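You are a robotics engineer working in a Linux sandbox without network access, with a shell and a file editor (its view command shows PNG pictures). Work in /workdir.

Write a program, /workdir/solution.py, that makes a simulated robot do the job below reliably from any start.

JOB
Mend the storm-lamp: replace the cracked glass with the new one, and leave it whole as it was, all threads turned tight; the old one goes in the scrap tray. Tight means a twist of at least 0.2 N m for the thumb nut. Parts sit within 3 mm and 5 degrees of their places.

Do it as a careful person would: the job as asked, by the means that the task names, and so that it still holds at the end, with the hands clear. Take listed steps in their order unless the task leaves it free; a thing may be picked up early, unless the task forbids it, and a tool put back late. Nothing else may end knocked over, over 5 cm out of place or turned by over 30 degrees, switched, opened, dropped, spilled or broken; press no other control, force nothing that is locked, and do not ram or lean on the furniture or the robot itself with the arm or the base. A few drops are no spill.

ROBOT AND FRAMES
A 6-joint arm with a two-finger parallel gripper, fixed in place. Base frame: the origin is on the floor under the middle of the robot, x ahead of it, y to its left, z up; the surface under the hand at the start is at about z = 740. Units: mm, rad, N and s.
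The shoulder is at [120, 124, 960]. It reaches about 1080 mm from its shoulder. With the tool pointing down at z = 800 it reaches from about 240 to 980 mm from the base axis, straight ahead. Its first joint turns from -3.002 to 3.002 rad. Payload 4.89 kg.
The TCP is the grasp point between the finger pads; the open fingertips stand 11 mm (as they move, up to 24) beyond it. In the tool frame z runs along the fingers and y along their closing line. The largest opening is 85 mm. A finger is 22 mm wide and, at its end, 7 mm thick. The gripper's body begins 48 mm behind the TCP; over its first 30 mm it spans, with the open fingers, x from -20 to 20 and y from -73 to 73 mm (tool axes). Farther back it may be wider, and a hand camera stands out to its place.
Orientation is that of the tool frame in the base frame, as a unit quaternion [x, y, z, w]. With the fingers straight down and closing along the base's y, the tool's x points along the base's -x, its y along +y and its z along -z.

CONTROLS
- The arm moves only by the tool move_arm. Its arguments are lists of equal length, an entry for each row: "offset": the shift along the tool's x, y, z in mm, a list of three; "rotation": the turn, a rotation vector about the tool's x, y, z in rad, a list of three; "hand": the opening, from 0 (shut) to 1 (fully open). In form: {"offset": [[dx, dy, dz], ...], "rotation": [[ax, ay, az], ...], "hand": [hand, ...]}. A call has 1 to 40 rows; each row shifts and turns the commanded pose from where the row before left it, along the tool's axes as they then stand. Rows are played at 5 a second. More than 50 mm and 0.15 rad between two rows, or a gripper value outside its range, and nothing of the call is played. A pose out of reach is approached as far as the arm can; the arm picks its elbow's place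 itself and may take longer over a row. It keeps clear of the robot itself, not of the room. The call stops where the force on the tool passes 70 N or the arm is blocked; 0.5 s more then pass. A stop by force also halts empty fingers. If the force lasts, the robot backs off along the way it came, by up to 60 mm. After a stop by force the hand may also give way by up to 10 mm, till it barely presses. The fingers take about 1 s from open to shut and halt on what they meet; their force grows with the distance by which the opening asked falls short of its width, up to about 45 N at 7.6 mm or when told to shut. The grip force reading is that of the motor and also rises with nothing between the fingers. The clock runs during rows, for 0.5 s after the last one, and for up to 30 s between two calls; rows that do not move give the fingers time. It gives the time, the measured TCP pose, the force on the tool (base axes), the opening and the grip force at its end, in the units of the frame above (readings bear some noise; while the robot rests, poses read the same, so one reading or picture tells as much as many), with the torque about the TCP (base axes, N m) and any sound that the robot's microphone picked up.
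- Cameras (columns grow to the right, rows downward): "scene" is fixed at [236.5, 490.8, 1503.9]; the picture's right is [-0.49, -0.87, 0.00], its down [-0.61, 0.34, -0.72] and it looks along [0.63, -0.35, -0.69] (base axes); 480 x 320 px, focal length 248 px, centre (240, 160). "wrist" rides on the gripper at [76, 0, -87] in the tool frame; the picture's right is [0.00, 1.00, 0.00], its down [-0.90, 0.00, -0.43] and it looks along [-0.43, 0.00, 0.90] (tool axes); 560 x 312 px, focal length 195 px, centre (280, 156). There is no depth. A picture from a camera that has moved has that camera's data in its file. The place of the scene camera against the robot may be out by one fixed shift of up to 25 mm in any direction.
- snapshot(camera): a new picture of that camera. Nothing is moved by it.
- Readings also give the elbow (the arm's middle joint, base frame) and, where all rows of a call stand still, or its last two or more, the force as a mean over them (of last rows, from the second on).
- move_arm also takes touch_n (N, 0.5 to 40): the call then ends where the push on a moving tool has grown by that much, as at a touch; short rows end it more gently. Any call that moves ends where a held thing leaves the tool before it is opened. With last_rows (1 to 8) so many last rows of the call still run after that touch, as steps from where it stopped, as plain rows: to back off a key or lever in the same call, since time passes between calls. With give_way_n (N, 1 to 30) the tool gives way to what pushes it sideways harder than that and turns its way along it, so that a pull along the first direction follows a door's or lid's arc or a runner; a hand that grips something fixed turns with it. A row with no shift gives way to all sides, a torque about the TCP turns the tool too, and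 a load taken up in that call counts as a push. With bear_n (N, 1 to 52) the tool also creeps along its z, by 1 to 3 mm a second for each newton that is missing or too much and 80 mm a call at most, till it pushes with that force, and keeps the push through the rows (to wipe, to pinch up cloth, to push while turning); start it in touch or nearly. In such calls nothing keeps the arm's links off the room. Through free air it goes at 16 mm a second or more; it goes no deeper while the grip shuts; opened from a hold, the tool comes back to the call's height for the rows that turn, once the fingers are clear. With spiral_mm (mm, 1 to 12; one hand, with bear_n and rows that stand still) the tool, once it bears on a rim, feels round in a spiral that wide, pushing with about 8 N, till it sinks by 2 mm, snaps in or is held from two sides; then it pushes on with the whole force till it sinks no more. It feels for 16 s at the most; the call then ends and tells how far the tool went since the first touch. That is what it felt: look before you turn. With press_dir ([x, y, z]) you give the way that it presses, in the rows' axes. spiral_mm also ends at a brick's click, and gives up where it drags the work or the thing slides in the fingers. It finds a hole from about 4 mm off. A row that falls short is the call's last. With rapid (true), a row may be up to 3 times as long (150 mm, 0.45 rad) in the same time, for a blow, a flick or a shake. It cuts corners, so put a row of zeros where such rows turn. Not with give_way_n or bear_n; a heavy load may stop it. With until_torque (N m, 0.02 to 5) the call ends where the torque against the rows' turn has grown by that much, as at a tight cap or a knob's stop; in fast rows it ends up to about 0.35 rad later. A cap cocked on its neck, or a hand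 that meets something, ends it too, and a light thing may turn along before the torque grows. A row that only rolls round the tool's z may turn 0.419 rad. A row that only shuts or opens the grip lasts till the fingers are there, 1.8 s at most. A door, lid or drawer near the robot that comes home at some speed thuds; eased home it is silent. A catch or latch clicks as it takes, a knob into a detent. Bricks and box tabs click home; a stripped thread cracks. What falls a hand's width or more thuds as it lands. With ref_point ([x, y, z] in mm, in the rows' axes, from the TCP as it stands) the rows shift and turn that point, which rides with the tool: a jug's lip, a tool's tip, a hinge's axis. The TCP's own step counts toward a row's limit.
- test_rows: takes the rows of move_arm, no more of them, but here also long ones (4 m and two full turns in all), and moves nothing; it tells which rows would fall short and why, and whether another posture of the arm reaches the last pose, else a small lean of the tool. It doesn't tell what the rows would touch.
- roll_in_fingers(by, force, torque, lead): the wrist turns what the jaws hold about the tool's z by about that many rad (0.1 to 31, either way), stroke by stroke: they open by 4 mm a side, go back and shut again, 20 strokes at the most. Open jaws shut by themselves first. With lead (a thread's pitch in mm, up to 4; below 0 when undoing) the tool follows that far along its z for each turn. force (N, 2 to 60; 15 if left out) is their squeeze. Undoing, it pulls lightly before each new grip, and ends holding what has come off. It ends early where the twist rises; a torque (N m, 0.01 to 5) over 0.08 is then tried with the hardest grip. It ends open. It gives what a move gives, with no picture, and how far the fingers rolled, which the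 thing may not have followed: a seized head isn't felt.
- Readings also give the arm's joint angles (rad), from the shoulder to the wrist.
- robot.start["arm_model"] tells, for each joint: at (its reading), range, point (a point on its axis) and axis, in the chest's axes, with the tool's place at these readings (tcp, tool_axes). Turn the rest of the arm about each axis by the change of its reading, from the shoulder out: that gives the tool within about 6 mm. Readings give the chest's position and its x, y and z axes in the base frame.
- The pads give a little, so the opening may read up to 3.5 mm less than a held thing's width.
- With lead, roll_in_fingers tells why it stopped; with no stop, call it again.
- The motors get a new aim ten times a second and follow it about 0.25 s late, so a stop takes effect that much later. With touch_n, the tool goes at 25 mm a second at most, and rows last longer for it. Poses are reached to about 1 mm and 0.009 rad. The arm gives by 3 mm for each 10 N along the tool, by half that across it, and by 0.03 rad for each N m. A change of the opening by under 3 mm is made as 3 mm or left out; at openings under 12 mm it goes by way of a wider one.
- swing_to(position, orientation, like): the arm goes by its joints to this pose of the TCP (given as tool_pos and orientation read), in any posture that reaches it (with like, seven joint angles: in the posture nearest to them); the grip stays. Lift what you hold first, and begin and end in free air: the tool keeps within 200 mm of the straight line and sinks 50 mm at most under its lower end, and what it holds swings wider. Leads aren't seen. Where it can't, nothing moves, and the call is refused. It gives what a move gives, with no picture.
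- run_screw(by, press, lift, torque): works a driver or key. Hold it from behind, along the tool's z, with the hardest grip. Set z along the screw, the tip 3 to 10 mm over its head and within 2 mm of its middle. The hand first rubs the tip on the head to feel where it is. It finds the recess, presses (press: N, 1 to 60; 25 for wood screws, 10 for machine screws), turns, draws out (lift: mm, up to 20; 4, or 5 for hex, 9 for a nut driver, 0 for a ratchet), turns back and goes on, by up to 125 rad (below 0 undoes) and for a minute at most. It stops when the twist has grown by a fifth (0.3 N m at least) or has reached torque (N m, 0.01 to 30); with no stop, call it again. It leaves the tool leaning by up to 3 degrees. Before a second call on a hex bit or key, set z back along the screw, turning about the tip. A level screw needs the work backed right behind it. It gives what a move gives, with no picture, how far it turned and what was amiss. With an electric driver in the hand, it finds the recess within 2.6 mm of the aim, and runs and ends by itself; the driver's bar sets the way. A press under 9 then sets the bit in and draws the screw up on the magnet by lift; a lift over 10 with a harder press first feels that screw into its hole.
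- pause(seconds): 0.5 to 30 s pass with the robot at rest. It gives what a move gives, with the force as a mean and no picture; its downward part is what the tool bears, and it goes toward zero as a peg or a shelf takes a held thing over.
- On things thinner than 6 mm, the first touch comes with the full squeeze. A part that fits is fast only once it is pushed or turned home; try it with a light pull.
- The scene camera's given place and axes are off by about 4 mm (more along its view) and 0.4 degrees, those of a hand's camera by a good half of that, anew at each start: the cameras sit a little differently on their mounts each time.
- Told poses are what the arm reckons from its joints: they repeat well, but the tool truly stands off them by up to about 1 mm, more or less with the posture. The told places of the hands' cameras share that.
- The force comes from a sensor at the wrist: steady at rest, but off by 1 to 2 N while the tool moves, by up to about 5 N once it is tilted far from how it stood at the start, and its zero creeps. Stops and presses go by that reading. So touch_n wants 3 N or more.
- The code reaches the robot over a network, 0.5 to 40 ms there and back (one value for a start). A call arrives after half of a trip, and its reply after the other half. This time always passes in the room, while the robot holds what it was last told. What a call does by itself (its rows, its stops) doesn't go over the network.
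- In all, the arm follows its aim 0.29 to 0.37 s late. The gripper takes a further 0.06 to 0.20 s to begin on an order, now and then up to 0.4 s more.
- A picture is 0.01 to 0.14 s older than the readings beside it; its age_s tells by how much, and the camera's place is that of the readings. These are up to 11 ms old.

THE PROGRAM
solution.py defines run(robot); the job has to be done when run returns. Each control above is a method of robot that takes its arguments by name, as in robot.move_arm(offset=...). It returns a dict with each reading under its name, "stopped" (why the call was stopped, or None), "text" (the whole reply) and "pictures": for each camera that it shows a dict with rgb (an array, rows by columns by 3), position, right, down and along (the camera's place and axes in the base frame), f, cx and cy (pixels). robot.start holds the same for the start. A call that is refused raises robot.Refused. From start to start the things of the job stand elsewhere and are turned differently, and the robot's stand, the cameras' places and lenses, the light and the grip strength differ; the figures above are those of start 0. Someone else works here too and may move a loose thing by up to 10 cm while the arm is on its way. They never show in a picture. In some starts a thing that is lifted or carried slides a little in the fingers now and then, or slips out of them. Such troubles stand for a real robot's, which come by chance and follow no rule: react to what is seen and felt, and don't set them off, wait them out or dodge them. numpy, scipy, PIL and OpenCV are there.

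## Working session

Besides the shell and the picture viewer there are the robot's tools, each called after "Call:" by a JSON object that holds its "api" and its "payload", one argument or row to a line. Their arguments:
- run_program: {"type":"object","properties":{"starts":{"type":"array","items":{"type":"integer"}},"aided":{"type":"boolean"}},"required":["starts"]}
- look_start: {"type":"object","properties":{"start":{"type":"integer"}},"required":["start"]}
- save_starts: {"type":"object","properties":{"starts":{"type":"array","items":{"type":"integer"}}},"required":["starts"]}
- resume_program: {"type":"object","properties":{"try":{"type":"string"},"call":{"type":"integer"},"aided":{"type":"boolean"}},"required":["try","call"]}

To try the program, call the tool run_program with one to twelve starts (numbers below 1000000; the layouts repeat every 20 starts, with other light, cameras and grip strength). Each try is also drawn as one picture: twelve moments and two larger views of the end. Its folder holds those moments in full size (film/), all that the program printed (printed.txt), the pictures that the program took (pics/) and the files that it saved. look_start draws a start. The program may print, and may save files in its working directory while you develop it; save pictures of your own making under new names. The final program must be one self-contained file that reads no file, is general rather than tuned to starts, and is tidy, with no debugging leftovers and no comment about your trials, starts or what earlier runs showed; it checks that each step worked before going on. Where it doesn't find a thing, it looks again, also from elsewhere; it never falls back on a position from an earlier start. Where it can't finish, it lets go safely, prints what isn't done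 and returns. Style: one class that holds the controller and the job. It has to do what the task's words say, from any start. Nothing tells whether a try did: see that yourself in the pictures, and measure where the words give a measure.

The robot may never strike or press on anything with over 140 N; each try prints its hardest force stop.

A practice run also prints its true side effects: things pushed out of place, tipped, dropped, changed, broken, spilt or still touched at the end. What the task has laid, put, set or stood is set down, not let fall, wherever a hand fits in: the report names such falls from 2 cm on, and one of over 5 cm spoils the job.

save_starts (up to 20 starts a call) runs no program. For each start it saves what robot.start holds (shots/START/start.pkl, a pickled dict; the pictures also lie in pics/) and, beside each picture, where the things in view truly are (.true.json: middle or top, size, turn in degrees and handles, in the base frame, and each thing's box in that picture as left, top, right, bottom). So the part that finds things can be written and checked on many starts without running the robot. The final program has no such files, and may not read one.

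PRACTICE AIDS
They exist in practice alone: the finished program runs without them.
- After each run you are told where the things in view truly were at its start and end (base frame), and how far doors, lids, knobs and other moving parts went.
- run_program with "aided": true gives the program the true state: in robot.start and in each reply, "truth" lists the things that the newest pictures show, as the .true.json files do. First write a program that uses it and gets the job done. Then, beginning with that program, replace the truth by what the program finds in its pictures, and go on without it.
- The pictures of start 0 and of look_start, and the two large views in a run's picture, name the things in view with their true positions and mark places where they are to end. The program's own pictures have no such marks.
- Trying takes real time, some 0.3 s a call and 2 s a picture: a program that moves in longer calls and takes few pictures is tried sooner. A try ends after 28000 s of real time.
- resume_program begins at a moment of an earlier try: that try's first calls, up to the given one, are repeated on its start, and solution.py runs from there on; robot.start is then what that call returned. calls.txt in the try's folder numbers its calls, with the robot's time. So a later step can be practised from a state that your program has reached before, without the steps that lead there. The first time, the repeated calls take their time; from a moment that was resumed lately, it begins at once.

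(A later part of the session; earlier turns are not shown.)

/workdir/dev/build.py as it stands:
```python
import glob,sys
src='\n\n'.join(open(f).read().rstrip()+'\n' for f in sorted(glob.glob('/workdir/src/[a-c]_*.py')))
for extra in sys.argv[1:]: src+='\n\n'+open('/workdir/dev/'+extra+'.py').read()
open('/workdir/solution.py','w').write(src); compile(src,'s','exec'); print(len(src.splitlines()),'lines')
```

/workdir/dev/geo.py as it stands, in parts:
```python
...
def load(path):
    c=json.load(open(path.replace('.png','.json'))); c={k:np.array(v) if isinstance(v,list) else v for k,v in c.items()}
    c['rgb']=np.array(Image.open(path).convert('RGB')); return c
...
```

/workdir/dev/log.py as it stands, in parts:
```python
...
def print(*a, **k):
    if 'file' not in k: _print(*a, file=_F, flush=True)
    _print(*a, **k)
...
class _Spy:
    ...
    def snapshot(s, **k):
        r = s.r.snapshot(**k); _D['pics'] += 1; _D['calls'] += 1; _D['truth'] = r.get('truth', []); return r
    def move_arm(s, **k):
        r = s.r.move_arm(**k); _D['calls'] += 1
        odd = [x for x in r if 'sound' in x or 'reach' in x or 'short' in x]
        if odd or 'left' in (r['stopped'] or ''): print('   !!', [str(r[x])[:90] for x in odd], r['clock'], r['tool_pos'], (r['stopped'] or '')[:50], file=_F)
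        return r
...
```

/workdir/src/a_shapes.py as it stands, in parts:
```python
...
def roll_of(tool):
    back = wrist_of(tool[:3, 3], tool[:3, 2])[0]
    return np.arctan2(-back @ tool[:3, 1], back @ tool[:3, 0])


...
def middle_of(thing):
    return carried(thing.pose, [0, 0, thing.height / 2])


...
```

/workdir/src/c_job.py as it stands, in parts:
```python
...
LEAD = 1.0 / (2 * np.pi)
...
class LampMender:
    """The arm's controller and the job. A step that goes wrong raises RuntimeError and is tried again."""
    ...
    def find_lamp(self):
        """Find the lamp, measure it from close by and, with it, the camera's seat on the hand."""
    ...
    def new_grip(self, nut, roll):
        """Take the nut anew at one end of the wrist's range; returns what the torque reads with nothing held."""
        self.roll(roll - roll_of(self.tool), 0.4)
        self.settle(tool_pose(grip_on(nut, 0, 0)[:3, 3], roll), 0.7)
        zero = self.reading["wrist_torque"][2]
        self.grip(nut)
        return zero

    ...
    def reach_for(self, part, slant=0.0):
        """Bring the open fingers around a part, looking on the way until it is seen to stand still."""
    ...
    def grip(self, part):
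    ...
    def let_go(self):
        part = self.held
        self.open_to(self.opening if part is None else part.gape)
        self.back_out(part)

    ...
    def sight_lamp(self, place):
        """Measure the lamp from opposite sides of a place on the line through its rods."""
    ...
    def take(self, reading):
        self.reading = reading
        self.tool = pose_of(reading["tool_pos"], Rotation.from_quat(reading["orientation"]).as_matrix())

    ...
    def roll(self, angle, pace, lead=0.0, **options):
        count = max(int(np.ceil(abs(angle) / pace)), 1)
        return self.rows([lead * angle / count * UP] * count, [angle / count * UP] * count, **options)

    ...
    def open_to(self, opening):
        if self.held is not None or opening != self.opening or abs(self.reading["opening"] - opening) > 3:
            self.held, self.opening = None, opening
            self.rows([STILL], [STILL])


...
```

View /tmp/w.png

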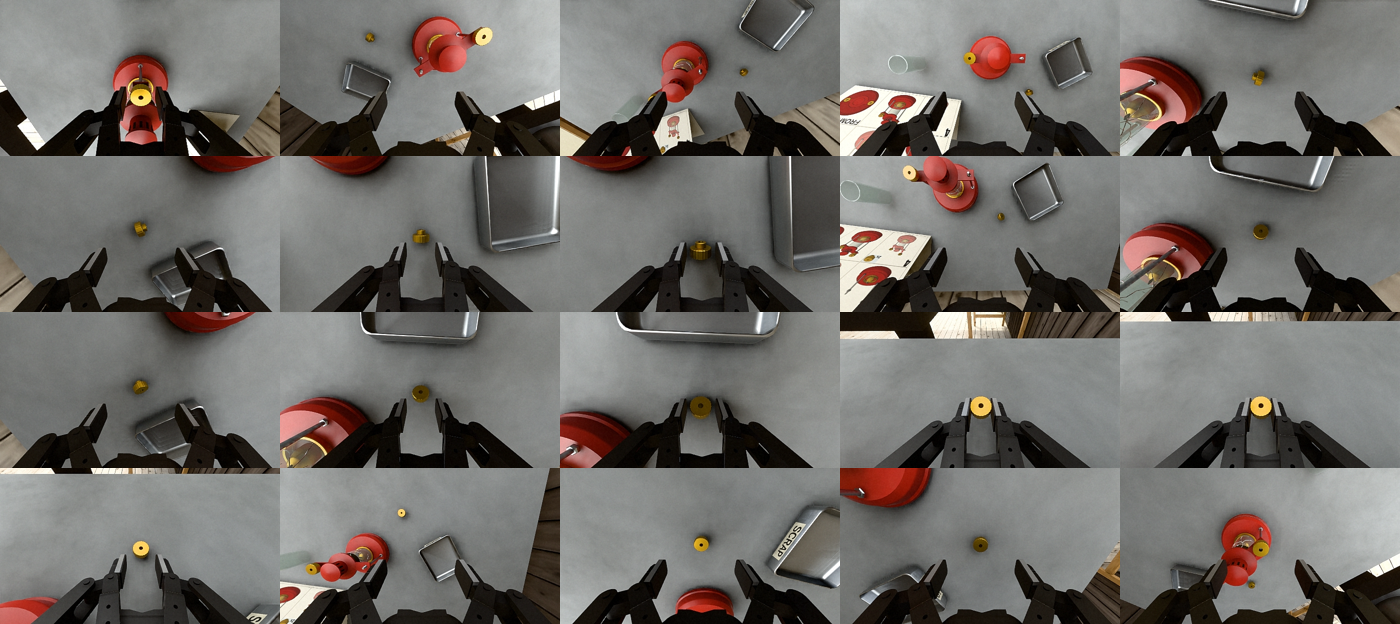

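Call:
{"api": "resume_program", "payload": {
  "try": "032_start23060",
  "call": 414
}}

```text
start 23060: the program ran to its end; ended at 960 s after 158 calls; force stops 0; side effects: none; picture: runs/033_start23060/film.png
truly, at the start (base frame, mm): new glass middle [668.0, -60.0, 790.0], turned -167.0 degrees; storm-lamp hood middle [650.0, 210.0, 899.0], turned -90.0 degrees; thumb nut middle [650.0, 270.0, 893.0], turned -90.0 degrees; thumb nut middle [650.0, 150.0, 893.0], turned -90.0 degrees; cracked glass middle [650.0, 210.0, 830.0], turned -90.0 degrees; scrap tray top [671.0, 494.0, 744.0], turned -60.0 degrees
truly, at the end (base frame, mm): new glass middle [650.0, 211.0, 830.0], turned -148.0 degrees; storm-lamp hood middle [650.0, 211.0, 899.0], turned -90.0 degrees; thumb nut middle [649.0, 271.0, 893.0], turned 91.0 degrees; thumb nut middle [650.0, 151.0, 893.0], turned -40.0 degrees; cracked glass middle [670.0, 496.0, 794.0], turned -104.0 degrees; scrap tray top [671.0, 494.0, 744.0], turned -61.0 degrees; storm-lamp base middle [650.0, 211.0, 818.0], turned -90.0 degrees; leaflet middle [880.0, -124.0, 873.0], turned -99.0 degrees; scrap tray middle [671.0, 494.0, 755.0], turned -61.0 degrees
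first nut twist while undoing [-0.01, -0.06, -0.06, -0.04, -0.03, -0.07, -0.03, 0.0, -0.03, -0.02, -0.01, -0.01, -0.03, -0.03]
second nut twist while undoing [-0.05, -0.04, -0.04, 0.06, 0.03, 0.08, 0.09, 0.03, -0.02, -0.05, -0.03, -0.03, -0.02, -0.03]
```

```bash
cd /workdir && cat > dev/probe.py <<'E'
def _yaw(self, nut):
    r = self.robot.snapshot(camera='wrist')
    c = [t for t in r.get('truth', []) if 'nut' in t['name']]
    if not c: return None
    return min(c, key=lambda t: np.linalg.norm(np.array(t['centre']) - middle_of(nut)))['yaw']
def _mend(self):
    self.find_lamp()
    for nut, way in zip(self.nuts, (1, -1)):
        self.sight_lamp(nut.home[0, 3]); self.reach_for(nut)
        self.new_grip(nut, 0.0); self.open_to(nut.gape); zero = self.pause(); y0 = _yaw(self, nut); self.grip(nut); T = []; r0 = roll_of(self.tool)
        for _ in range(16):
            self.roll(way * 0.04, 0.04); t = round(self.pause() - zero, 2)
            T.append((round(float(np.degrees(roll_of(self.tool) - r0))), t, _yaw(self, nut)))
            if t > 0.36: break
        self.open_to(nut.gape); self.pause()
        print(nut.name, way, 'yaw', y0, T, 'released', _yaw(self, nut))
        self.let_go()
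def _pause(self):
    return float(np.mean([self.robot.pause(seconds=0.5)['wrist_torque'][2] for _ in range(3)]))
LampMender.mend = _mend; LampMender.pause = _pause
E
python dev/build.py probe
```

```text
1473 lines
```

Call:
{"api": "resume_program", "payload": {
  "try": "032_start23060",
  "call": 414,
  "aided": true
}}

```text
start 23060: the program ran to its end; ended at 988 s after 224 calls; force stops 0; side effects: none; picture: runs/034_start23060/film.png
truly, at the start (base frame, mm): new glass middle [668.0, -60.0, 790.0], turned -167.0 degrees; storm-lamp hood middle [650.0, 210.0, 899.0], turned -90.0 degrees; thumb nut middle [650.0, 270.0, 893.0], turned -90.0 degrees; thumb nut middle [650.0, 150.0, 893.0], turned -90.0 degrees; cracked glass middle [650.0, 210.0, 830.0], turned -90.0 degrees; scrap tray top [671.0, 494.0, 744.0], turned -60.0 degrees
truly, at the end (base frame, mm): new glass middle [651.0, 211.0, 830.0], turned -149.0 degrees; storm-lamp hood middle [650.0, 211.0, 899.0], turned -91.0 degrees; thumb nut middle [650.0, 151.0, 893.0], turned -21.0 degrees; cracked glass middle [670.0, 496.0, 794.0], turned -104.0 degrees; scrap tray top [671.0, 494.0, 744.0], turned -61.0 degrees; storm-lamp base middle [650.0, 211.0, 818.0], turned -91.0 degrees; leaflet middle [880.0, -124.0, 873.0], turned -99.0 degrees; scrap tray middle [671.0, 494.0, 755.0], turned -61.0 degrees
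first nut 1 yaw 64.0 [(1, 0.17, 62.0), (4, 0.14, 61.0), (6, 0.13, 60.0), (8, 0.16, 59.0), (11, 0.12, 59.0), (13, 0.14, 58.0), (16, 0.13, 58.0), (18, 0.11, 57.0), (20, 0.06, 57.0), (22, 0.02, 57.0), (25, 0.02, 57.0), (27, 0.02, 57.0), (29, 0.07, 57.0), (32, 0.16, 56.0), (34, 0.13, 56.0), (36, 0.22, 55.0)] released 55.0
second nut -1 yaw -57.0 [(-2, -0.04, -55.0), (-4, -0.05, -53.0), (-7, -0.04, -50.0), (-9, -0.02, -48.0), (-11, -0.03, -46.0), (-13, 0.01, -44.0), (-16, -0.04, -41.0), (-18, -0.01, -39.0), (-21, -0.01, -37.0), (-23, -0.03, -35.0), (-25, -0.03, -32.0), (-28, -0.02, -30.0), (-30, -0.03, -28.0), (-32, -0.02, -26.0), (-34, -0.02, -23.0), (-37, -0.03, -21.0)] released -21.0
```

Call:
{"api": "run_program", "payload": {
  "starts": [0],
  "aided": true
}}

```text
start 0: the program ran to its end; ended at 216 s after 224 calls; force stops 0; side effects: none; picture: runs/035_start0/film.png
truly, at the start (base frame, mm): new glass middle [668.0, -60.0, 790.0], turned -167.0 degrees; storm-lamp hood middle [650.0, 210.0, 899.0], turned -90.0 degrees; thumb nut middle [650.0, 270.0, 893.0], turned -90.0 degrees; thumb nut middle [650.0, 150.0, 893.0], turned -90.0 degrees; cracked glass middle [650.0, 210.0, 830.0], turned -90.0 degrees; scrap tray top [671.0, 494.0, 744.0], turned -60.0 degrees; leaflet middle [880.0, -124.0, 873.0], turned -99.0 degrees; storm-lamp base middle [650.0, 210.0, 818.0], turned -90.0 degrees
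truly, at the end (base frame, mm): new glass middle [668.0, -60.0, 790.0], turned -167.0 degrees; storm-lamp hood middle [650.0, 210.0, 899.0], turned -90.0 degrees; thumb nut middle [651.0, 270.0, 893.0], turned -124.0 degrees; thumb nut middle [650.0, 150.0, 893.0], turned -55.0 degrees; cracked glass middle [650.0, 210.0, 830.0], turned -90.0 degrees; scrap tray top [671.0, 494.0, 744.0], turned -60.0 degrees; storm-lamp base middle [650.0, 210.0, 818.0], turned -90.0 degrees; leaflet middle [880.0, -124.0, 873.0], turned -99.0 degrees; scrap tray middle [671.0, 494.0, 755.0], turned -60.0 degrees
first nut 1 yaw -90.0 [(2, 0.02, -92.0), (4, 0.03, -94.0), (6, 0.04, -96.0), (9, 0.05, -99.0), (11, 0.08, -101.0), (13, 0.07, -104.0), (16, 0.1, -106.0), (18, 0.1, -108.0), (20, 0.08, -110.0), (22, 0.11, -113.0), (25, 0.18, -115.0), (27, 0.17, -117.0), (29, 0.17, -119.0), (31, 0.19, -121.0), (33, 0.2, -123.0), (35, 0.22, -124.0)] released -124.0
second nut -1 yaw -90.0 [(-2, -0.02, -88.0), (-5, -0.01, -86.0), (-7, -0.01, -84.0), (-9, -0.01, -82.0), (-11, 0.01, -79.0), (-13, 0.0, -77.0), (-16, 0.0, -75.0), (-18, -0.0, -73.0), (-20, 0.0, -70.0), (-23, -0.01, -68.0), (-25, 0.0, -66.0), (-27, 0.0, -63.0), (-30, -0.01, -61.0), (-32, -0.02, -59.0), (-35, -0.01, -57.0), (-36, -0.02, -55.0)] released -55.0
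```

```bash
cd /workdir && cat > dev/probe.py <<'E'
def _yaw(self, nut):
    r = self.robot.snapshot(camera='wrist')
    c = [t for t in r.get('truth', []) if 'nut' in t['name']]
    if not c: return None
    return min(c, key=lambda t: np.linalg.norm(np.array(t['centre']) - middle_of(nut)))['yaw']
def _mend(self):
    self.find_lamp()
    for k, nut in enumerate(self.nuts):
        self.sight_lamp(nut.home[0, 3]); self.reach_for(nut)
        self.new_grip(nut, 0.5); self.open_to(nut.gape); zero = self.pause(); y0 = _yaw(self, nut); self.grip(nut); T = []
        self.roll(-1.3, 0.2, LEAD); r0 = roll_of(self.tool); y1 = _yaw(self, nut)
        if k == 0:
            for _ in range(22):
                self.roll(0.075, 0.075, LEAD); now = round(self.reading['wrist_torque'][2] - zero, 2); t = round(self.pause() - zero, 2)
                T.append((round(float(np.degrees(roll_of(self.tool) - r0))), now, t, _yaw(self, nut)))
                if now > 0.42: break
        else:
            self.open_to(nut.gape)
            for torque in (0.2, 0.25, 0.3, 0.35):
                r = self.robot.roll_in_fingers(by=3, force=15, torque=torque, lead=1); self.take(r)
                T.append((torque, _yaw(self, nut), r['text'].split('\n')[-2:]))
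        self.open_to(nut.gape); self.pause()
        print(nut.name, 'finished yaw', y0, 'backed', y1, *T, 'released', _yaw(self, nut))
        self.let_go()
def _pause(self):
    return float(np.mean([self.robot.pause(seconds=0.5)['wrist_torque'][2] for _ in range(3)]))
LampMender.mend = _mend; LampMender.pause = _pause
E
python dev/build.py probe
```

```text
1480 lines
```

Call:
{"api": "resume_program", "payload": {
  "try": "032_start23060",
  "call": 414,
  "aided": true
}}

```text
start 23060: the program ran to its end; ended at 990 s after 166 calls; force stops 0; side effects: none; picture: runs/036_start23060/film.png
truly, at the start (base frame, mm): new glass middle [668.0, -60.0, 790.0], turned -167.0 degrees; storm-lamp hood middle [650.0, 210.0, 899.0], turned -90.0 degrees; thumb nut middle [650.0, 270.0, 893.0], turned -90.0 degrees; thumb nut middle [650.0, 150.0, 893.0], turned -90.0 degrees; cracked glass middle [650.0, 210.0, 830.0], turned -90.0 degrees; scrap tray top [671.0, 494.0, 744.0], turned -60.0 degrees
truly, at the end (base frame, mm): new glass middle [650.0, 211.0, 830.0], turned -148.0 degrees; storm-lamp hood middle [649.0, 211.0, 899.0], turned -90.0 degrees; thumb nut middle [650.0, 271.0, 893.0], turned 59.0 degrees; thumb nut middle [650.0, 151.0, 893.0], turned -65.0 degrees; cracked glass middle [670.0, 496.0, 794.0], turned -104.0 degrees; scrap tray top [671.0, 494.0, 744.0], turned -61.0 degrees; storm-lamp base middle [650.0, 211.0, 818.0], turned -90.0 degrees; leaflet middle [880.0, -124.0, 873.0], turned -99.0 degrees; scrap tray middle [671.0, 494.0, 755.0], turned -61.0 degrees
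first nut finished yaw 64.0 backed 135.0 (4, 0.02, -0.02, 130.0) (8, 0.03, 0.03, 126.0) (13, 0.03, 0.02, 122.0) (17, 0.03, 0.03, 117.0) (21, 0.03, 0.03, 113.0) (26, 0.02, 0.02, 109.0) (30, 0.02, 0.01, 105.0) (34, 0.05, 0.02, 100.0) (38, 0.06, 0.02, 96.0) (42, 0.06, 0.03, 92.0) (47, 0.08, 0.01, 87.0) (51, 0.09, 0.03, 83.0) (56, 0.15, 0.05, 78.0) (60, 0.15, 0.03, 75.0) (64, 0.27, 0.12, 70.0) (68, 0.36, 0.13, 66.0) (72, 0.4, 0.15, 62.0) (76, 0.46, 0.2, 59.0) released 59.0
second nut finished yaw -56.0 backed 18.0 (0.2, -64.0, ['strokes: 3', 'stopped: the twist at the wrist rose to the torque asked for']) (0.25, -64.0, ['strokes: 2', 'stopped: the twist at the wrist rose to the torque asked for']) (0.3, -64.0, ['strokes: 2', 'stopped: the twist at the wrist rose to the torque asked for']) (0.35, -65.0, ['strokes: 2', 'stopped: the twist at the wrist rose to the torque asked for']) released -65.0
```

```bash
cd /workdir && cat > dev/probe.py <<'E'
def _yaw(self, nut):
    r = self.robot.snapshot(camera='wrist')
    c = [t for t in r.get('truth', []) if 'nut' in t['name']]
    if not c: return None
    return min(c, key=lambda t: np.linalg.norm(np.array(t['centre']) - middle_of(nut)))['yaw']
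def _mend(self):
    self.find_lamp()
    for k, nut in enumerate(self.nuts):
        self.sight_lamp(nut.home[0, 3]); self.reach_for(nut)
        self.new_grip(nut, 0.0); print(nut.name, 'finished yaw', _yaw(self, nut))
        for pace in (0.005, 0.015, 0.04):
            out = []
            for limit in (0.1, 0.2, 0.3, 0.4):
                self.open_to(nut.gape); self.new_grip(nut, 0.3)
                self.roll(-0.75, 0.2, LEAD); self.roll(0.1, 0.1, LEAD); self.pause(); y1 = _yaw(self, nut); r0 = roll_of(self.tool)
                n = 40; stopped = False
                self.roll(0.04, 0.04)
                if pace < 0.02: self.roll(0.1, 0.04)
                while not stopped and roll_of(self.tool) - r0 < 1.1:
                    base = self.reading['wrist_torque'][2]
                    stopped = self.roll(pace * 39.9, pace, LEAD, until_torque=limit)
                out.append((limit, y1, _yaw(self, nut), round(float(np.degrees(roll_of(self.tool) - r0))), round(base, 2), self.reading['wrist_torque'][2], stopped))
            print(' pace', pace, *out)
        self.let_go()
def _pause(self):
    return float(np.mean([self.robot.pause(seconds=0.5)['wrist_torque'][2] for _ in range(3)]))
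LampMender.mend = _mend; LampMender.pause = _pause
E
python dev/build.py probe
```

```text
1480 lines
```

Call:
{"api": "resume_program", "payload": {
  "try": "032_start23060",
  "call": 414,
  "aided": true
}}

```text
start 23060: the program crashed; ended at 1117 s after 139 calls; force stops 0; side effects: none; picture: runs/037_start23060/film.png
truly, at the start (base frame, mm): new glass middle [668.0, -60.0, 790.0], turned -167.0 degrees; storm-lamp hood middle [650.0, 210.0, 899.0], turned -90.0 degrees; thumb nut middle [650.0, 270.0, 893.0], turned -90.0 degrees; thumb nut middle [650.0, 150.0, 893.0], turned -90.0 degrees; cracked glass middle [650.0, 210.0, 830.0], turned -90.0 degrees; scrap tray top [671.0, 494.0, 744.0], turned -60.0 degrees
truly, at the end (base frame, mm): new glass middle [655.0, 225.0, 830.0], turned -166.0 degrees; storm-lamp hood middle [655.0, 226.0, 899.0], turned -107.0 degrees; thumb nut middle [637.0, 168.0, 893.0], turned -73.0 degrees; cracked glass middle [670.0, 496.0, 794.0], turned -104.0 degrees; scrap tray top [671.0, 494.0, 744.0], turned -61.0 degrees; storm-lamp base middle [655.0, 225.0, 818.0], turned -107.0 degrees; scrap tray middle [671.0, 494.0, 755.0], turned -61.0 degrees
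first nut finished yaw 64.0
 pace 0.005 (0.1, 102.0, 78.0, 27, 0.04, -0.05, True) (0.2, 116.0, 69.0, 46, 0.08, -0.05, True) (0.3, 107.0, 53.0, 66, 0.33, 0.21, False) (0.4, 76.0, 49.0, 66, 0.16, 0.34, False)
Traceback (most recent call last):
  File "solution.py", line 1451, in run
    LampMender(robot).mend()
    ~~~~~~~~~~~~~~~~~~~~~~^^
  File "solution.py", line 1468, in _mend
    self.roll(-0.75, 0.2, LEAD); self.roll(0.1, 0.1, LEAD); self.pause(); y1 = _yaw(self, nut); r0 = roll_of(self.tool)
    ~~~~~~~~~^^^^^^^^^^^^^^^^^^
  File "solution.py", line 1435, in roll
    return self.rows([lead * angle / count * UP] * count, [angle / count * UP] * count, **options)
           ~~~~~~~~~^^^^^^^^^^^^^^^^^^^^^^^^^^^^^^^^^^^^^^^^^^^^^^^^^^^^^^^^^^^^^^^^^^^^^^^^^^^^^^
  File "solution.py", line 1399, in rows
    raise RuntimeError(stopped)
RuntimeError: stopped in row 4: the held thing left the tool; the commanded pose is now the measured one
```

```bash
cd /workdir && python dev/build.py && md5sum solution.py sol_032.py
```

```text
1451 lines
413131f0c8e8fc1af9bb86bf0f894aea  solution.py
413131f0c8e8fc1af9bb86bf0f894aea  sol_032.py
```

Call:
{"api": "run_program", "payload": {
  "starts": [101103,152204,203305,254406,305507,356609,407710,458811,509912,561013,612114,663215]
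}}

```text
start 101103: the program ran to its end; ended at 718 s after 379 calls; force stops 0; side effects: none; picture: runs/038_start101103/film.png
truly, at the start (base frame, mm): new glass middle [615.0, 102.0, 790.0], turned -9.0 degrees; storm-lamp hood middle [600.0, 260.0, 899.0], turned -90.0 degrees; thumb nut middle [600.0, 320.0, 893.0], turned -90.0 degrees; thumb nut middle [600.0, 200.0, 893.0], turned -90.0 degrees; cracked glass middle [600.0, 260.0, 830.0], turned -90.0 degrees; scrap tray top [581.0, 544.0, 744.0], turned -60.0 degrees; scrap tray middle [581.0, 544.0, 755.0], turned -60.0 degrees
truly, at the end (base frame, mm): new glass middle [599.0, 260.0, 830.0], turned -15.0 degrees; storm-lamp hood middle [600.0, 260.0, 899.0], turned -91.0 degrees; thumb nut middle [601.0, 320.0, 893.0], turned 6.0 degrees; thumb nut middle [599.0, 200.0, 893.0], turned -35.0 degrees; cracked glass middle [580.0, 545.0, 794.0], turned -104.0 degrees; scrap tray top [581.0, 544.0, 744.0], turned -60.0 degrees; storm-lamp base middle [600.0, 260.0, 818.0], turned -91.0 degrees
The lamp is mended and the cracked glass is scrapped.

start 152204: the program ran to its end; ended at 1678 s after 826 calls; force stops 0; side effects: storm nut1 on the floor; picture: runs/038_start152204/film.png
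truly, at the start (base frame, mm): new glass middle [592.0, 100.0, 790.0], turned 125.0 degrees; storm-lamp hood middle [650.0, 260.0, 899.0], turned -90.0 degrees; thumb nut middle [650.0, 320.0, 893.0], turned -90.0 degrees; thumb nut middle [650.0, 200.0, 893.0], turned -90.0 degrees; cracked glass middle [650.0, 260.0, 830.0], turned -90.0 degrees; scrap tray top [736.0, 554.0, 744.0], turned -59.0 degrees; storm-lamp base middle [650.0, 260.0, 818.0], turned -90.0 degrees
truly, at the end (base frame, mm): new glass middle [649.0, 260.0, 830.0], turned 117.0 degrees; storm-lamp hood middle [650.0, 260.0, 899.0], turned -90.0 degrees; thumb nut middle [650.0, 200.0, 893.0], turned -97.0 degrees; cracked glass middle [735.0, 555.0, 794.0], turned -105.0 degrees; scrap tray top [736.0, 554.0, 744.0], turned -59.0 degrees; storm-lamp base middle [650.0, 260.0, 818.0], turned -90.0 degrees; scrap tray middle [736.0, 554.0, 755.0], turned -59.0 degrees; leaflet middle [904.0, -22.0, 873.0], turned -81.0 degrees
Setback (take off the first nut): the first nut has slipped out of the fingers.
Setback (take off the first nut): the first nut is nowhere in sight.
Setback (take off the first nut): the first nut is nowhere in sight.
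Setback (take off the first nut): the first nut is nowhere in sight.
Setback (take off the first nut): the first nut is nowhere in sight.
Setback (take off the first nut): the first nut is nowhere in sight.
Setback (take off the first nut): the first nut is nowhere in sight.
Setback (take off the first nut): the first nut is nowhere in sight.
Setback (screw the first nut tight): the first nut is nowhere in sight.
Setback (screw the first nut tight): the first nut is nowhere in sight.
Setback (screw the first nut tight): the first nut is nowhere in sight.
Setback (screw the first nut tight): the first nut is nowhere in sight.
Setback (screw the first nut tight): the first nut is nowhere in sight.
Setback (screw the first nut tight): the first nut is nowhere in sight.
Setback (screw the first nut tight): the first nut is nowhere in sight.
Setback (screw the first nut tight): the first nut is nowhere in sight.
Setback (check the lamp): the first nut is not in its place.
Setback (check the lamp): the first nut is not in its place.
Setback (check the lamp): the first nut is not in its place.
Setback (check the lamp): the first nut is not in its place.
Setback (check the lamp): the first nut is not in its place.
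Setback (check the lamp): the first nut is not in its place.
Setback (check the lamp): the first nut is not in its place.
Setback (check the lamp): the first nut is not in its place.
Not done: take off the first nut; screw the first nut tight; check the lamp.

start 203305: the program ran to its end; ended at 727 s after 387 calls; force stops 0; side effects: none; picture: runs/038_start203305/film.png
truly, at the start (base frame, mm): new glass middle [674.0, 154.0, 790.0], turned -174.0 degrees; storm-lamp hood middle [650.0, 360.0, 899.0], turned -90.0 degrees; thumb nut middle [650.0, 420.0, 893.0], turned -90.0 degrees; thumb nut middle [650.0, 300.0, 893.0], turned -90.0 degrees; cracked glass middle [650.0, 360.0, 830.0], turned -90.0 degrees; scrap tray top [632.0, 688.0, 744.0], turned -107.0 degrees
truly, at the end (base frame, mm): new glass middle [648.0, 359.0, 830.0], turned 167.0 degrees; storm-lamp hood middle [648.0, 360.0, 899.0], turned -91.0 degrees; thumb nut middle [650.0, 419.0, 893.0], turned -10.0 degrees; thumb nut middle [647.0, 299.0, 893.0], turned 7.0 degrees; cracked glass middle [636.0, 691.0, 794.0], turned -16.0 degrees; scrap tray top [632.0, 688.0, 744.0], turned -107.0 degrees; storm-lamp base middle [648.0, 359.0, 818.0], turned -92.0 degrees
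The lamp is mended and the cracked glass is scrapped.

start 254406: the program ran to its end; ended at 747 s after 412 calls; force stops 0; side effects: none; picture: runs/038_start254406/film.png
truly, at the start (base frame, mm): new glass middle [675.0, 223.0, 790.0], turned -95.0 degrees; storm-lamp hood middle [650.0, 410.0, 899.0], turned -90.0 degrees; cracked glass middle [650.0, 410.0, 830.0], turned -90.0 degrees; scrap tray top [691.0, 599.0, 744.0], turned -100.0 degrees
truly, at the end (base frame, mm): new glass middle [649.0, 409.0, 830.0], turned -113.0 degrees; storm-lamp hood middle [649.0, 409.0, 899.0], turned -91.0 degrees; thumb nut middle [650.0, 469.0, 893.0], turned -10.0 degrees; thumb nut middle [649.0, 349.0, 893.0], turned -11.0 degrees; cracked glass middle [695.0, 600.0, 794.0], turned -122.0 degrees; storm-lamp base middle [649.0, 409.0, 818.0], turned -90.0 degrees; scrap tray middle [691.0, 599.0, 755.0], turned -100.0 degrees
The lamp is mended and the cracked glass is scrapped.

start 305507: the program ran to its end; ended at 689 s after 380 calls; force stops 0; side effects: none; picture: runs/038_start305507/film.png
truly, at the start (base frame, mm): new glass middle [599.0, -39.0, 790.0], turned 11.0 degrees; storm-lamp hood middle [650.0, 260.0, 899.0], turned -90.0 degrees; thumb nut middle [650.0, 320.0, 893.0], turned -90.0 degrees; thumb nut middle [650.0, 200.0, 893.0], turned -90.0 degrees; cracked glass middle [650.0, 260.0, 830.0], turned -90.0 degrees; scrap tray top [561.0, 457.0, 744.0], turned -96.0 degrees; storm-lamp base middle [650.0, 260.0, 818.0], turned -90.0 degrees; scrap tray middle [561.0, 457.0, 755.0], turned -96.0 degrees
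truly, at the end (base frame, mm): new glass middle [651.0, 261.0, 830.0], turned 14.0 degrees; storm-lamp hood middle [651.0, 260.0, 899.0], turned -90.0 degrees; thumb nut middle [651.0, 320.0, 893.0], turned -19.0 degrees; thumb nut middle [650.0, 200.0, 893.0], turned 11.0 degrees; cracked glass middle [566.0, 460.0, 794.0], turned -116.0 degrees; scrap tray top [561.0, 457.0, 744.0], turned -96.0 degrees; storm-lamp base middle [650.0, 260.0, 818.0], turned -90.0 degrees; scrap tray middle [561.0, 457.0, 755.0], turned -96.0 degrees
The lamp is mended and the cracked glass is scrapped.

start 356609: the program ran to its end; ended at 689 s after 366 calls; force stops 0; side effects: none; picture: runs/038_start356609/film.png
truly, at the start (base frame, mm): new glass middle [591.0, 14.0, 790.0], turned -4.0 degrees; storm-lamp hood middle [650.0, 260.0, 899.0], turned -90.0 degrees; thumb nut middle [650.0, 320.0, 893.0], turned -90.0 degrees; thumb nut middle [650.0, 200.0, 893.0], turned -90.0 degrees; cracked glass middle [650.0, 260.0, 830.0], turned -90.0 degrees; scrap tray top [799.0, 495.0, 744.0], turned -123.0 degrees
truly, at the end (base frame, mm): new glass middle [649.0, 260.0, 830.0], turned -6.0 degrees; storm-lamp hood middle [649.0, 261.0, 899.0], turned -90.0 degrees; thumb nut middle [649.0, 321.0, 893.0], turned -10.0 degrees; thumb nut middle [650.0, 201.0, 893.0], turned -13.0 degrees; cracked glass middle [801.0, 495.0, 794.0], turned -123.0 degrees; scrap tray top [799.0, 495.0, 744.0], turned -123.0 degrees; storm-lamp base middle [649.0, 261.0, 818.0], turned -90.0 degrees
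The lamp is mended and the cracked glass is scrapped.

start 407710: the program ran to its end; ended at 727 s after 404 calls; force stops 0; side effects: none; picture: runs/038_start407710/film.png
truly, at the start (base frame, mm): new glass middle [613.0, 54.0, 790.0], turned 123.0 degrees; storm-lamp hood middle [650.0, 260.0, 899.0], turned -90.0 degrees; thumb nut middle [650.0, 320.0, 893.0], turned -90.0 degrees; thumb nut middle [650.0, 200.0, 893.0], turned -90.0 degrees; cracked glass middle [650.0, 260.0, 830.0], turned -90.0 degrees; scrap tray top [795.0, 556.0, 744.0], turned -128.0 degrees; storm-lamp base middle [650.0, 260.0, 818.0], turned -90.0 degrees
truly, at the end (base frame, mm): new glass middle [649.0, 260.0, 830.0], turned 107.0 degrees; storm-lamp hood middle [648.0, 260.0, 899.0], turned -90.0 degrees; thumb nut middle [649.0, 320.0, 893.0], turned 9.0 degrees; thumb nut middle [649.0, 200.0, 893.0], turned 6.0 degrees; cracked glass middle [799.0, 556.0, 794.0], turned -16.0 degrees; scrap tray top [795.0, 556.0, 744.0], turned -128.0 degrees; storm-lamp base middle [649.0, 260.0, 818.0], turned -90.0 degrees
The lamp is mended and the cracked glass is scrapped.

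start 458811: the program ran to its end; ended at 369 s after 194 calls; force stops 0; side effects: none; picture: runs/038_start458811/film.png
truly, at the start (base frame, mm): new glass middle [593.0, 180.0, 790.0], turned 94.0 degrees; storm-lamp hood middle [600.0, 310.0, 899.0], turned -90.0 degrees; thumb nut middle [600.0, 370.0, 893.0], turned -90.0 degrees; thumb nut middle [600.0, 250.0, 893.0], turned -90.0 degrees; cracked glass middle [600.0, 310.0, 830.0], turned -90.0 degrees; scrap tray top [721.0, 546.0, 744.0], turned -111.0 degrees
truly, at the end (base frame, mm): new glass middle [593.0, 180.0, 790.0], turned 94.0 degrees; storm-lamp hood middle [607.0, 311.0, 899.0], turned -94.0 degrees; thumb nut middle [416.0, 549.0, 749.0], turned -149.0 degrees; thumb nut middle [603.0, 252.0, 893.0], turned -94.0 degrees; cracked glass middle [608.0, 312.0, 830.0], turned -93.0 degrees; scrap tray top [721.0, 546.0, 744.0], turned -111.0 degrees; storm-lamp base middle [607.0, 311.0, 818.0], turned -94.0 degrees; scrap tray middle [721.0, 546.0, 755.0], turned -111.0 degrees; leaflet middle [895.0, 60.0, 873.0], turned -94.0 degrees
Setback (take off the first nut): the first nut has slipped out of the fingers.
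Setback (take off the first nut): stopped in row 14: the held thing left the tool; the commanded pose is now the measured one.
Setback (take off the first nut): the fingers missed the first nut.
Setback (take off the first nut): the fingers missed the first nut.
Setback (take off the first nut): the fingers missed the first nut.
Setback (take off the first nut): the fingers missed the first nut.
Setback (take off the first nut): the fingers missed the first nut.
Setback (take off the first nut): the fingers missed the first nut.
Not done: take off the first nut; take off the second nut; take off the hood; put the cracked glass in the scrap tray; fit the new glass; fit the hood; screw the first nut tight; screw the second nut tight; check the lamp.

start 509912: the program ran to its end; ended at 736 s after 384 calls; force stops 0; side effects: none; picture: runs/038_start509912/film.png
truly, at the start (base frame, mm): new glass middle [670.0, -24.0, 790.0], turned -90.0 degrees; storm-lamp hood middle [600.0, 260.0, 899.0], turned -90.0 degrees; thumb nut middle [600.0, 320.0, 893.0], turned -90.0 degrees; thumb nut middle [600.0, 200.0, 893.0], turned -90.0 degrees; cracked glass middle [600.0, 260.0, 830.0], turned -90.0 degrees; scrap tray top [534.0, 524.0, 744.0], turned -85.0 degrees; leaflet middle [856.0, 90.0, 873.0], turned -100.0 degrees; storm-lamp base middle [600.0, 260.0, 818.0], turned -90.0 degrees
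truly, at the end (base frame, mm): new glass middle [599.0, 261.0, 830.0], turned -102.0 degrees; storm-lamp hood middle [599.0, 261.0, 899.0], turned -91.0 degrees; thumb nut middle [599.0, 320.0, 893.0], turned 19.0 degrees; thumb nut middle [598.0, 200.0, 893.0], turned 7.0 degrees; cracked glass middle [535.0, 525.0, 794.0], turned -105.0 degrees; scrap tray top [534.0, 524.0, 744.0], turned -85.0 degrees; storm-lamp base middle [599.0, 260.0, 818.0], turned -91.0 degrees; scrap tray middle [534.0, 524.0, 755.0], turned -85.0 degrees
The lamp is mended and the cracked glass is scrapped.

start 561013: the program ran to its end; ended at 748 s after 417 calls; force stops 0; side effects: none; picture: runs/038_start561013/film.png
truly, at the start (base frame, mm): new glass middle [760.0, 93.0, 790.0], turned 126.0 degrees; storm-lamp hood middle [700.0, 260.0, 899.0], turned -90.0 degrees; thumb nut middle [700.0, 320.0, 893.0], turned -90.0 degrees; thumb nut middle [700.0, 200.0, 893.0], turned -90.0 degrees; cracked glass middle [700.0, 260.0, 830.0], turned -90.0 degrees; scrap tray top [616.0, 489.0, 744.0], turned -88.0 degrees
truly, at the end (base frame, mm): new glass middle [699.0, 261.0, 830.0], turned 156.0 degrees; storm-lamp hood middle [699.0, 261.0, 899.0], turned -91.0 degrees; thumb nut middle [700.0, 320.0, 893.0], turned 14.0 degrees; thumb nut middle [699.0, 200.0, 893.0], turned 41.0 degrees; cracked glass middle [620.0, 491.0, 794.0], turned -88.0 degrees; storm-lamp base middle [699.0, 260.0, 818.0], turned -90.0 degrees; scrap tray middle [616.0, 489.0, 755.0], turned -88.0 degrees
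The lamp is mended and the cracked glass is scrapped.

start 612114: the program ran to its end; ended at 678 s after 375 calls; force stops 0; side effects: none; picture: runs/038_start612114/film.png
truly, at the start (base frame, mm): new glass middle [623.0, 154.0, 790.0], turned 150.0 degrees; storm-lamp hood middle [650.0, 310.0, 899.0], turned -90.0 degrees; thumb nut middle [650.0, 370.0, 893.0], turned -90.0 degrees; thumb nut middle [650.0, 250.0, 893.0], turned -90.0 degrees; cracked glass middle [650.0, 310.0, 830.0], turned -90.0 degrees; scrap tray top [642.0, 604.0, 744.0], turned -53.0 degrees; leaflet middle [893.0, -30.0, 873.0], turned -101.0 degrees
truly, at the end (base frame, mm): new glass middle [650.0, 310.0, 830.0], turned 134.0 degrees; storm-lamp hood middle [651.0, 310.0, 899.0], turned -91.0 degrees; thumb nut middle [650.0, 370.0, 893.0], turned 41.0 degrees; thumb nut middle [649.0, 250.0, 893.0], turned 8.0 degrees; cracked glass middle [642.0, 605.0, 794.0], turned -99.0 degrees; scrap tray top [642.0, 604.0, 744.0], turned -53.0 degrees; storm-lamp base middle [650.0, 310.0, 818.0], turned -90.0 degrees
The lamp is mended and the cracked glass is scrapped.

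start 663215: the program ran to its end; ended at 723 s after 384 calls; force stops 0; side effects: none; picture: runs/038_start663215/film.png
truly, at the start (base frame, mm): new glass middle [780.0, 356.0, 790.0], turned 96.0 degrees; storm-lamp hood middle [650.0, 360.0, 899.0], turned -90.0 degrees; thumb nut middle [650.0, 420.0, 893.0], turned -90.0 degrees; thumb nut middle [650.0, 300.0, 893.0], turned -90.0 degrees; cracked glass middle [650.0, 360.0, 830.0], turned -90.0 degrees; scrap tray top [619.0, 580.0, 744.0], turned -59.0 degrees
truly, at the end (base frame, mm): new glass middle [649.0, 360.0, 830.0], turned 83.0 degrees; storm-lamp hood middle [648.0, 361.0, 899.0], turned -92.0 degrees; thumb nut middle [651.0, 420.0, 893.0], turned -7.0 degrees; thumb nut middle [647.0, 300.0, 893.0], turned 42.0 degrees; cracked glass middle [621.0, 581.0, 794.0], turned -105.0 degrees; scrap tray top [619.0, 580.0, 744.0], turned -59.0 degrees; storm-lamp base middle [649.0, 360.0, 818.0], turned -92.0 degrees; scrap tray middle [619.0, 580.0, 755.0], turned -59.0 degrees
The lamp is mended and the cracked glass is scrapped.
```

```bash
cd /workdir && for d in 038_start152204 038_start458811 032_start23060; do echo $d; sed -n 58,84p runs/$d/calls.txt | sed 's/ s move_arm//' | tr '\n' ';'; echo; done; sed -n 84,194p runs/038_start458811/calls.txt | sed 's/ s move_arm//;s/ s snapshot/S/' | tr '\n' ';'; python - <<'E'
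import json,glob,os,sys
from PIL import Image
fs=sorted(glob.glob('runs/038_start458811/pics/*_wrist.json'),key=lambda f:int(os.path.basename(f).split('_')[0]))[15:27]
W=Image.new('RGB',(1400,3*195))
for i,f in enumerate(fs):
    print(os.path.basename(f)[:3],json.load(open(f))['position'],end='; ')
    W.paste(Image.open(f[:-5]+'.png').resize((350,195)),(350*(i%4),195*(i//4)))
W.save('/tmp/w.png')
E
cat > solution.py <<'E'
def run(robot):
    s = robot.start
    print({k: s.get(k) for k in ("clock", "tool_pos", "opening", "grip_force", "ft_force", "stopped")}, [l for l in s["text"].split("\n") if "heard" in l])
    for c in ("wrist",):
        r = robot.snapshot(camera=c)
        print([(t["name"], t.get("centre"), t.get("tilt")) for t in r["truth"] if "nut" in t["name"]])
E
```

```text
038_start152204
58 121.9;59 123.1;60 126.8;61 127.8;62 128.9;63 130.3;64 134.0;65 135.2;66 137.5;67 138.9;68 140.3;69 142.5;70 143.8;71 145.4;72 147.1;73 147.1 s snapshot;74 152.9;75 152.9 s snapshot;76 155.0;77 155.1 s snapshot;78 159.8;79 159.8 s snapshot;80 165.7;81 165.7 s snapshot;82 171.6;83 171.6 s snapshot;84 177.3;
038_start458811
58 121.5;59 125.2;60 126.5;61 130.2;62 131.6;63 135.3;64 136.6;65 138.8;66 140.3;67 141.4;68 142.1;69 144.3;70 145.6;71 147.3;72 149.0;73 149.0 s snapshot;74 154.8;75 154.8 s snapshot;76 156.1;77 156.1 s snapshot;78 161.9;79 161.9 s snapshot;80 163.8;81 166.5;82 166.5 s snapshot;83 168.7;84 168.7 s snapshot;
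032_start23060
58 121.2;59 122.5;60 126.2;61 127.9;62 131.6;63 132.9;64 135.2;65 136.7;66 137.8;67 138.2;68 140.5;69 141.8;70 143.5;71 145.2;72 145.2 s snapshot;73 151.0;74 151.0 s snapshot;75 153.2;76 153.2 s snapshot;77 155.8;78 155.8 s snapshot;79 160.4;80 160.4 s snapshot;81 163.1;82 165.8;83 165.8 s snapshot;84 167.0;
84 168.7S;85 171.8;86 172.9;87 174.4;88 178.4;89 180.0;90 182.0;91 183.3;92 185.0;93 186.1;94 186.1S;95 191.9;96 191.9S;97 193.8;98 193.8S;99 195.8;100 195.8S;101 201.6;102 201.6S;103 205.7;104 205.7S;105 211.5;106 211.5S;107 213.3;108 217.1;109 217.1S;110 219.3;111 219.3S;112 221.9;113 223.5;114 225.0;115 226.7;116 228.0;117 229.7;118 233.8;119 233.8S;120 239.5;121 239.5S;122 241.4;123 244.3;124 244.3S;125 246.5;126 246.5S;127 249.3;128 250.4;129 251.5;130 253.2;131 255.1;132 256.7;133 258.0;134 259.5;135 263.6;136 263.6S;137 269.4;138 269.4S;139 271.1;140 274.0;141 274.0S;142 276.1;143 276.1S;144 278.9;145 280.7;146 282.6;147 284.3;148 285.6;149 287.2;150 291.4;151 291.4S;152 297.1;153 297.1S;154 299.0;155 302.3;156 302.3S;157 304.5;158 304.5S;159 307.3;160 308.8;161 310.1;162 311.7;163 313.0;164 314.7;165 318.8;166 318.8S;167 324.6;168 324.6S;169 326.3;170 329.2;171 329.2S;172 330.4;173 332.5;174 332.5S;175 335.3;176 336.9;177 338.8;178 340.5;179 341.8;180 343.3;181 347.4;182 347.4S;183 353.1;184 353.1S;185 355.0;186 357.9;187 357.9S;188 360.1;189 360.1S;190 362.9;191 364.6;192 366.5;193 368.2;194 369.5;041 [600.6, 445.8, 999.9]; 092 [669.8, 340.1, 1072.5]; 095 [530.6, 399.9, 1072.8]; 097 [530.5, 399.1, 1042.6]; 099 [669.8, 339.2, 1042.3]; 103 [599.7, 293.7, 1035.7]; 105 [599.7, 294.6, 1005.6]; 117 [669.4, 340.5, 1043.4]; 120 [529.7, 400.0, 1042.6]; 122 [569.6, 309.0, 1189.9]; 124 [539.2, 350.5, 1087.9]; 126 [671.9, 279.9, 1087.7]; 
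```

View /tmp/w.png

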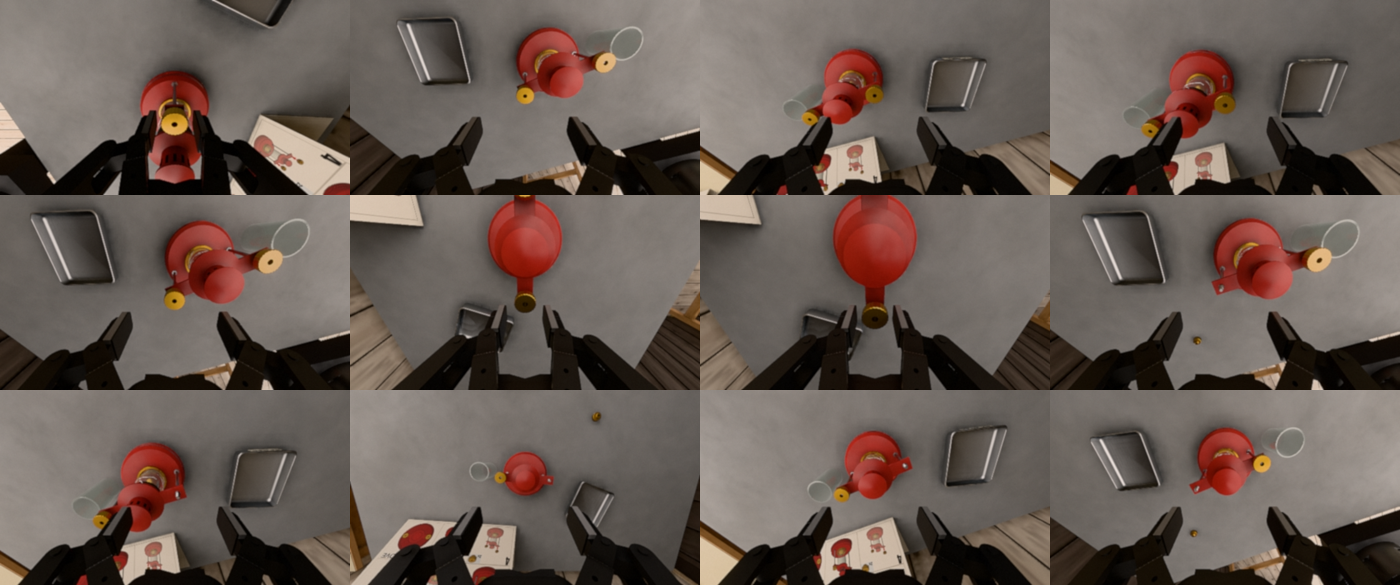

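Call:
{"api": "resume_program", "payload": {
  "try": "038_start458811",
  "call": 84,
  "aided": true
}}

```text
start 458811: the program ran to its end; ended at 169 s after 1 calls; force stops 0; side effects: none; picture: runs/039_start458811/film.png
truly, at the start (base frame, mm): new glass middle [593.0, 180.0, 790.0], turned 94.0 degrees; storm-lamp hood middle [600.0, 310.0, 899.0], turned -90.0 degrees; thumb nut middle [600.0, 370.0, 893.0], turned -90.0 degrees; thumb nut middle [600.0, 250.0, 893.0], turned -90.0 degrees; cracked glass middle [600.0, 310.0, 830.0], turned -90.0 degrees; scrap tray top [721.0, 546.0, 744.0], turned -111.0 degrees
truly, at the end (base frame, mm): new glass middle [593.0, 180.0, 790.0], turned 94.0 degrees; storm-lamp hood middle [600.0, 310.0, 899.0], turned -90.0 degrees; thumb nut middle [600.0, 370.0, 899.0], turned 35.0 degrees; thumb nut middle [600.0, 250.0, 893.0], turned -90.0 degrees; cracked glass middle [600.0, 310.0, 830.0], turned -90.0 degrees; scrap tray top [721.0, 546.0, 744.0], turned -111.0 degrees; storm-lamp base middle [600.0, 310.0, 818.0], turned -90.0 degrees; scrap tray middle [721.0, 546.0, 755.0], turned -111.0 degrees; leaflet middle [895.0, 60.0, 873.0], turned -94.0 degrees
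{'clock': 168.7, 'tool_pos': [600.0, 370.1, 918.0], 'opening': 38.3, 'grip_force': 0.2, 'ft_force': [0.6, -0.2, 0.8], 'stopped': None} []
[('thumb nut', [600.0, 370.0, 899.0], 0), ('thumb nut', [600.0, 250.0, 893.0], 0)]
```

Call:
{"api": "resume_program", "payload": {
  "try": "038_start458811",
  "call": 87,
  "aided": true
}}

```text
start 458811: the program ran to its end; ended at 174 s after 1 calls; force stops 0; side effects: storm nut1 is still touched; picture: runs/040_start458811/film.png
truly, at the start (base frame, mm): new glass middle [593.0, 180.0, 790.0], turned 94.0 degrees; storm-lamp hood middle [600.0, 310.0, 899.0], turned -90.0 degrees; thumb nut middle [600.0, 370.0, 893.0], turned -90.0 degrees; thumb nut middle [600.0, 250.0, 893.0], turned -90.0 degrees; cracked glass middle [600.0, 310.0, 830.0], turned -90.0 degrees; scrap tray top [721.0, 546.0, 744.0], turned -111.0 degrees
truly, at the end (base frame, mm): new glass middle [593.0, 180.0, 790.0], turned 94.0 degrees; storm-lamp hood middle [600.0, 310.0, 899.0], turned -90.0 degrees; thumb nut middle [600.0, 370.0, 899.0], turned 35.0 degrees; thumb nut middle [600.0, 250.0, 893.0], turned -90.0 degrees; cracked glass middle [600.0, 310.0, 830.0], turned -90.0 degrees; scrap tray top [721.0, 546.0, 744.0], turned -111.0 degrees; storm-lamp base middle [600.0, 310.0, 818.0], turned -90.0 degrees; scrap tray middle [721.0, 546.0, 755.0], turned -111.0 degrees; leaflet middle [895.0, 60.0, 873.0], turned -94.0 degrees
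{'clock': 174.4, 'tool_pos': [600.1, 370.0, 918.2], 'opening': 26.8, 'grip_force': 47.6, 'ft_force': [-0.4, -0.3, 0.3], 'stopped': None} []
[('thumb nut', [600.0, 370.0, 899.0], 0), ('thumb nut', [600.0, 250.0, 893.0], 0)]
```

Call:
{"api": "resume_program", "payload": {
  "try": "038_start458811",
  "call": 88,
  "aided": true
}}

```text
start 458811: the program ran to its end; ended at 178 s after 1 calls; force stops 0; side effects: storm nut1 is still touched; picture: runs/041_start458811/film.png
truly, at the start (base frame, mm): new glass middle [593.0, 180.0, 790.0], turned 94.0 degrees; storm-lamp hood middle [600.0, 310.0, 899.0], turned -90.0 degrees; thumb nut middle [600.0, 370.0, 893.0], turned -90.0 degrees; thumb nut middle [600.0, 250.0, 893.0], turned -90.0 degrees; cracked glass middle [600.0, 310.0, 830.0], turned -90.0 degrees; scrap tray top [721.0, 546.0, 744.0], turned -111.0 degrees
truly, at the end (base frame, mm): new glass middle [593.0, 180.0, 790.0], turned 94.0 degrees; storm-lamp hood middle [614.0, 310.0, 899.0], turned -99.0 degrees; thumb nut middle [624.0, 369.0, 899.0], turned 28.0 degrees; thumb nut middle [605.0, 251.0, 893.0], turned -99.0 degrees; cracked glass middle [614.0, 310.0, 830.0], turned -98.0 degrees; scrap tray top [721.0, 546.0, 744.0], turned -111.0 degrees; storm-lamp base middle [614.0, 310.0, 818.0], turned -99.0 degrees; scrap tray middle [721.0, 546.0, 755.0], turned -111.0 degrees; leaflet middle [895.0, 60.0, 873.0], turned -94.0 degrees
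{'clock': 178.5, 'tool_pos': [599.5, 371.0, 920.3], 'opening': 0.0, 'grip_force': 37.9, 'ft_force': [-0.5, -0.3, 0.3], 'stopped': 'stopped in row 15: the held thing left the tool; the commanded pose is now the measured one'} []
[('thumb nut', [624.0, 369.0, 899.0], 0), ('thumb nut', [605.0, 251.0, 893.0], 0)]
```

```bash
cd /workdir && cat > solution.py <<'E'
def run(robot):
    for k in range(8):
        r = robot.move_arm(offset=[[0, 0, -0.06]] * 2, rotation=[[0, 0, -0.35]] * 2, hand=[0] * 2)
        t = robot.snapshot(camera="wrist")["truth"]
        print(k, r["tool_pos"], r["opening"], r["ft_force"], r["wrist_torque"][2], (r["stopped"] or "")[:40], [(x["centre"], x["yaw"], x["tilt"]) for x in t if "nut" in x["name"]][:1])
E
```

```text
(no output)
```

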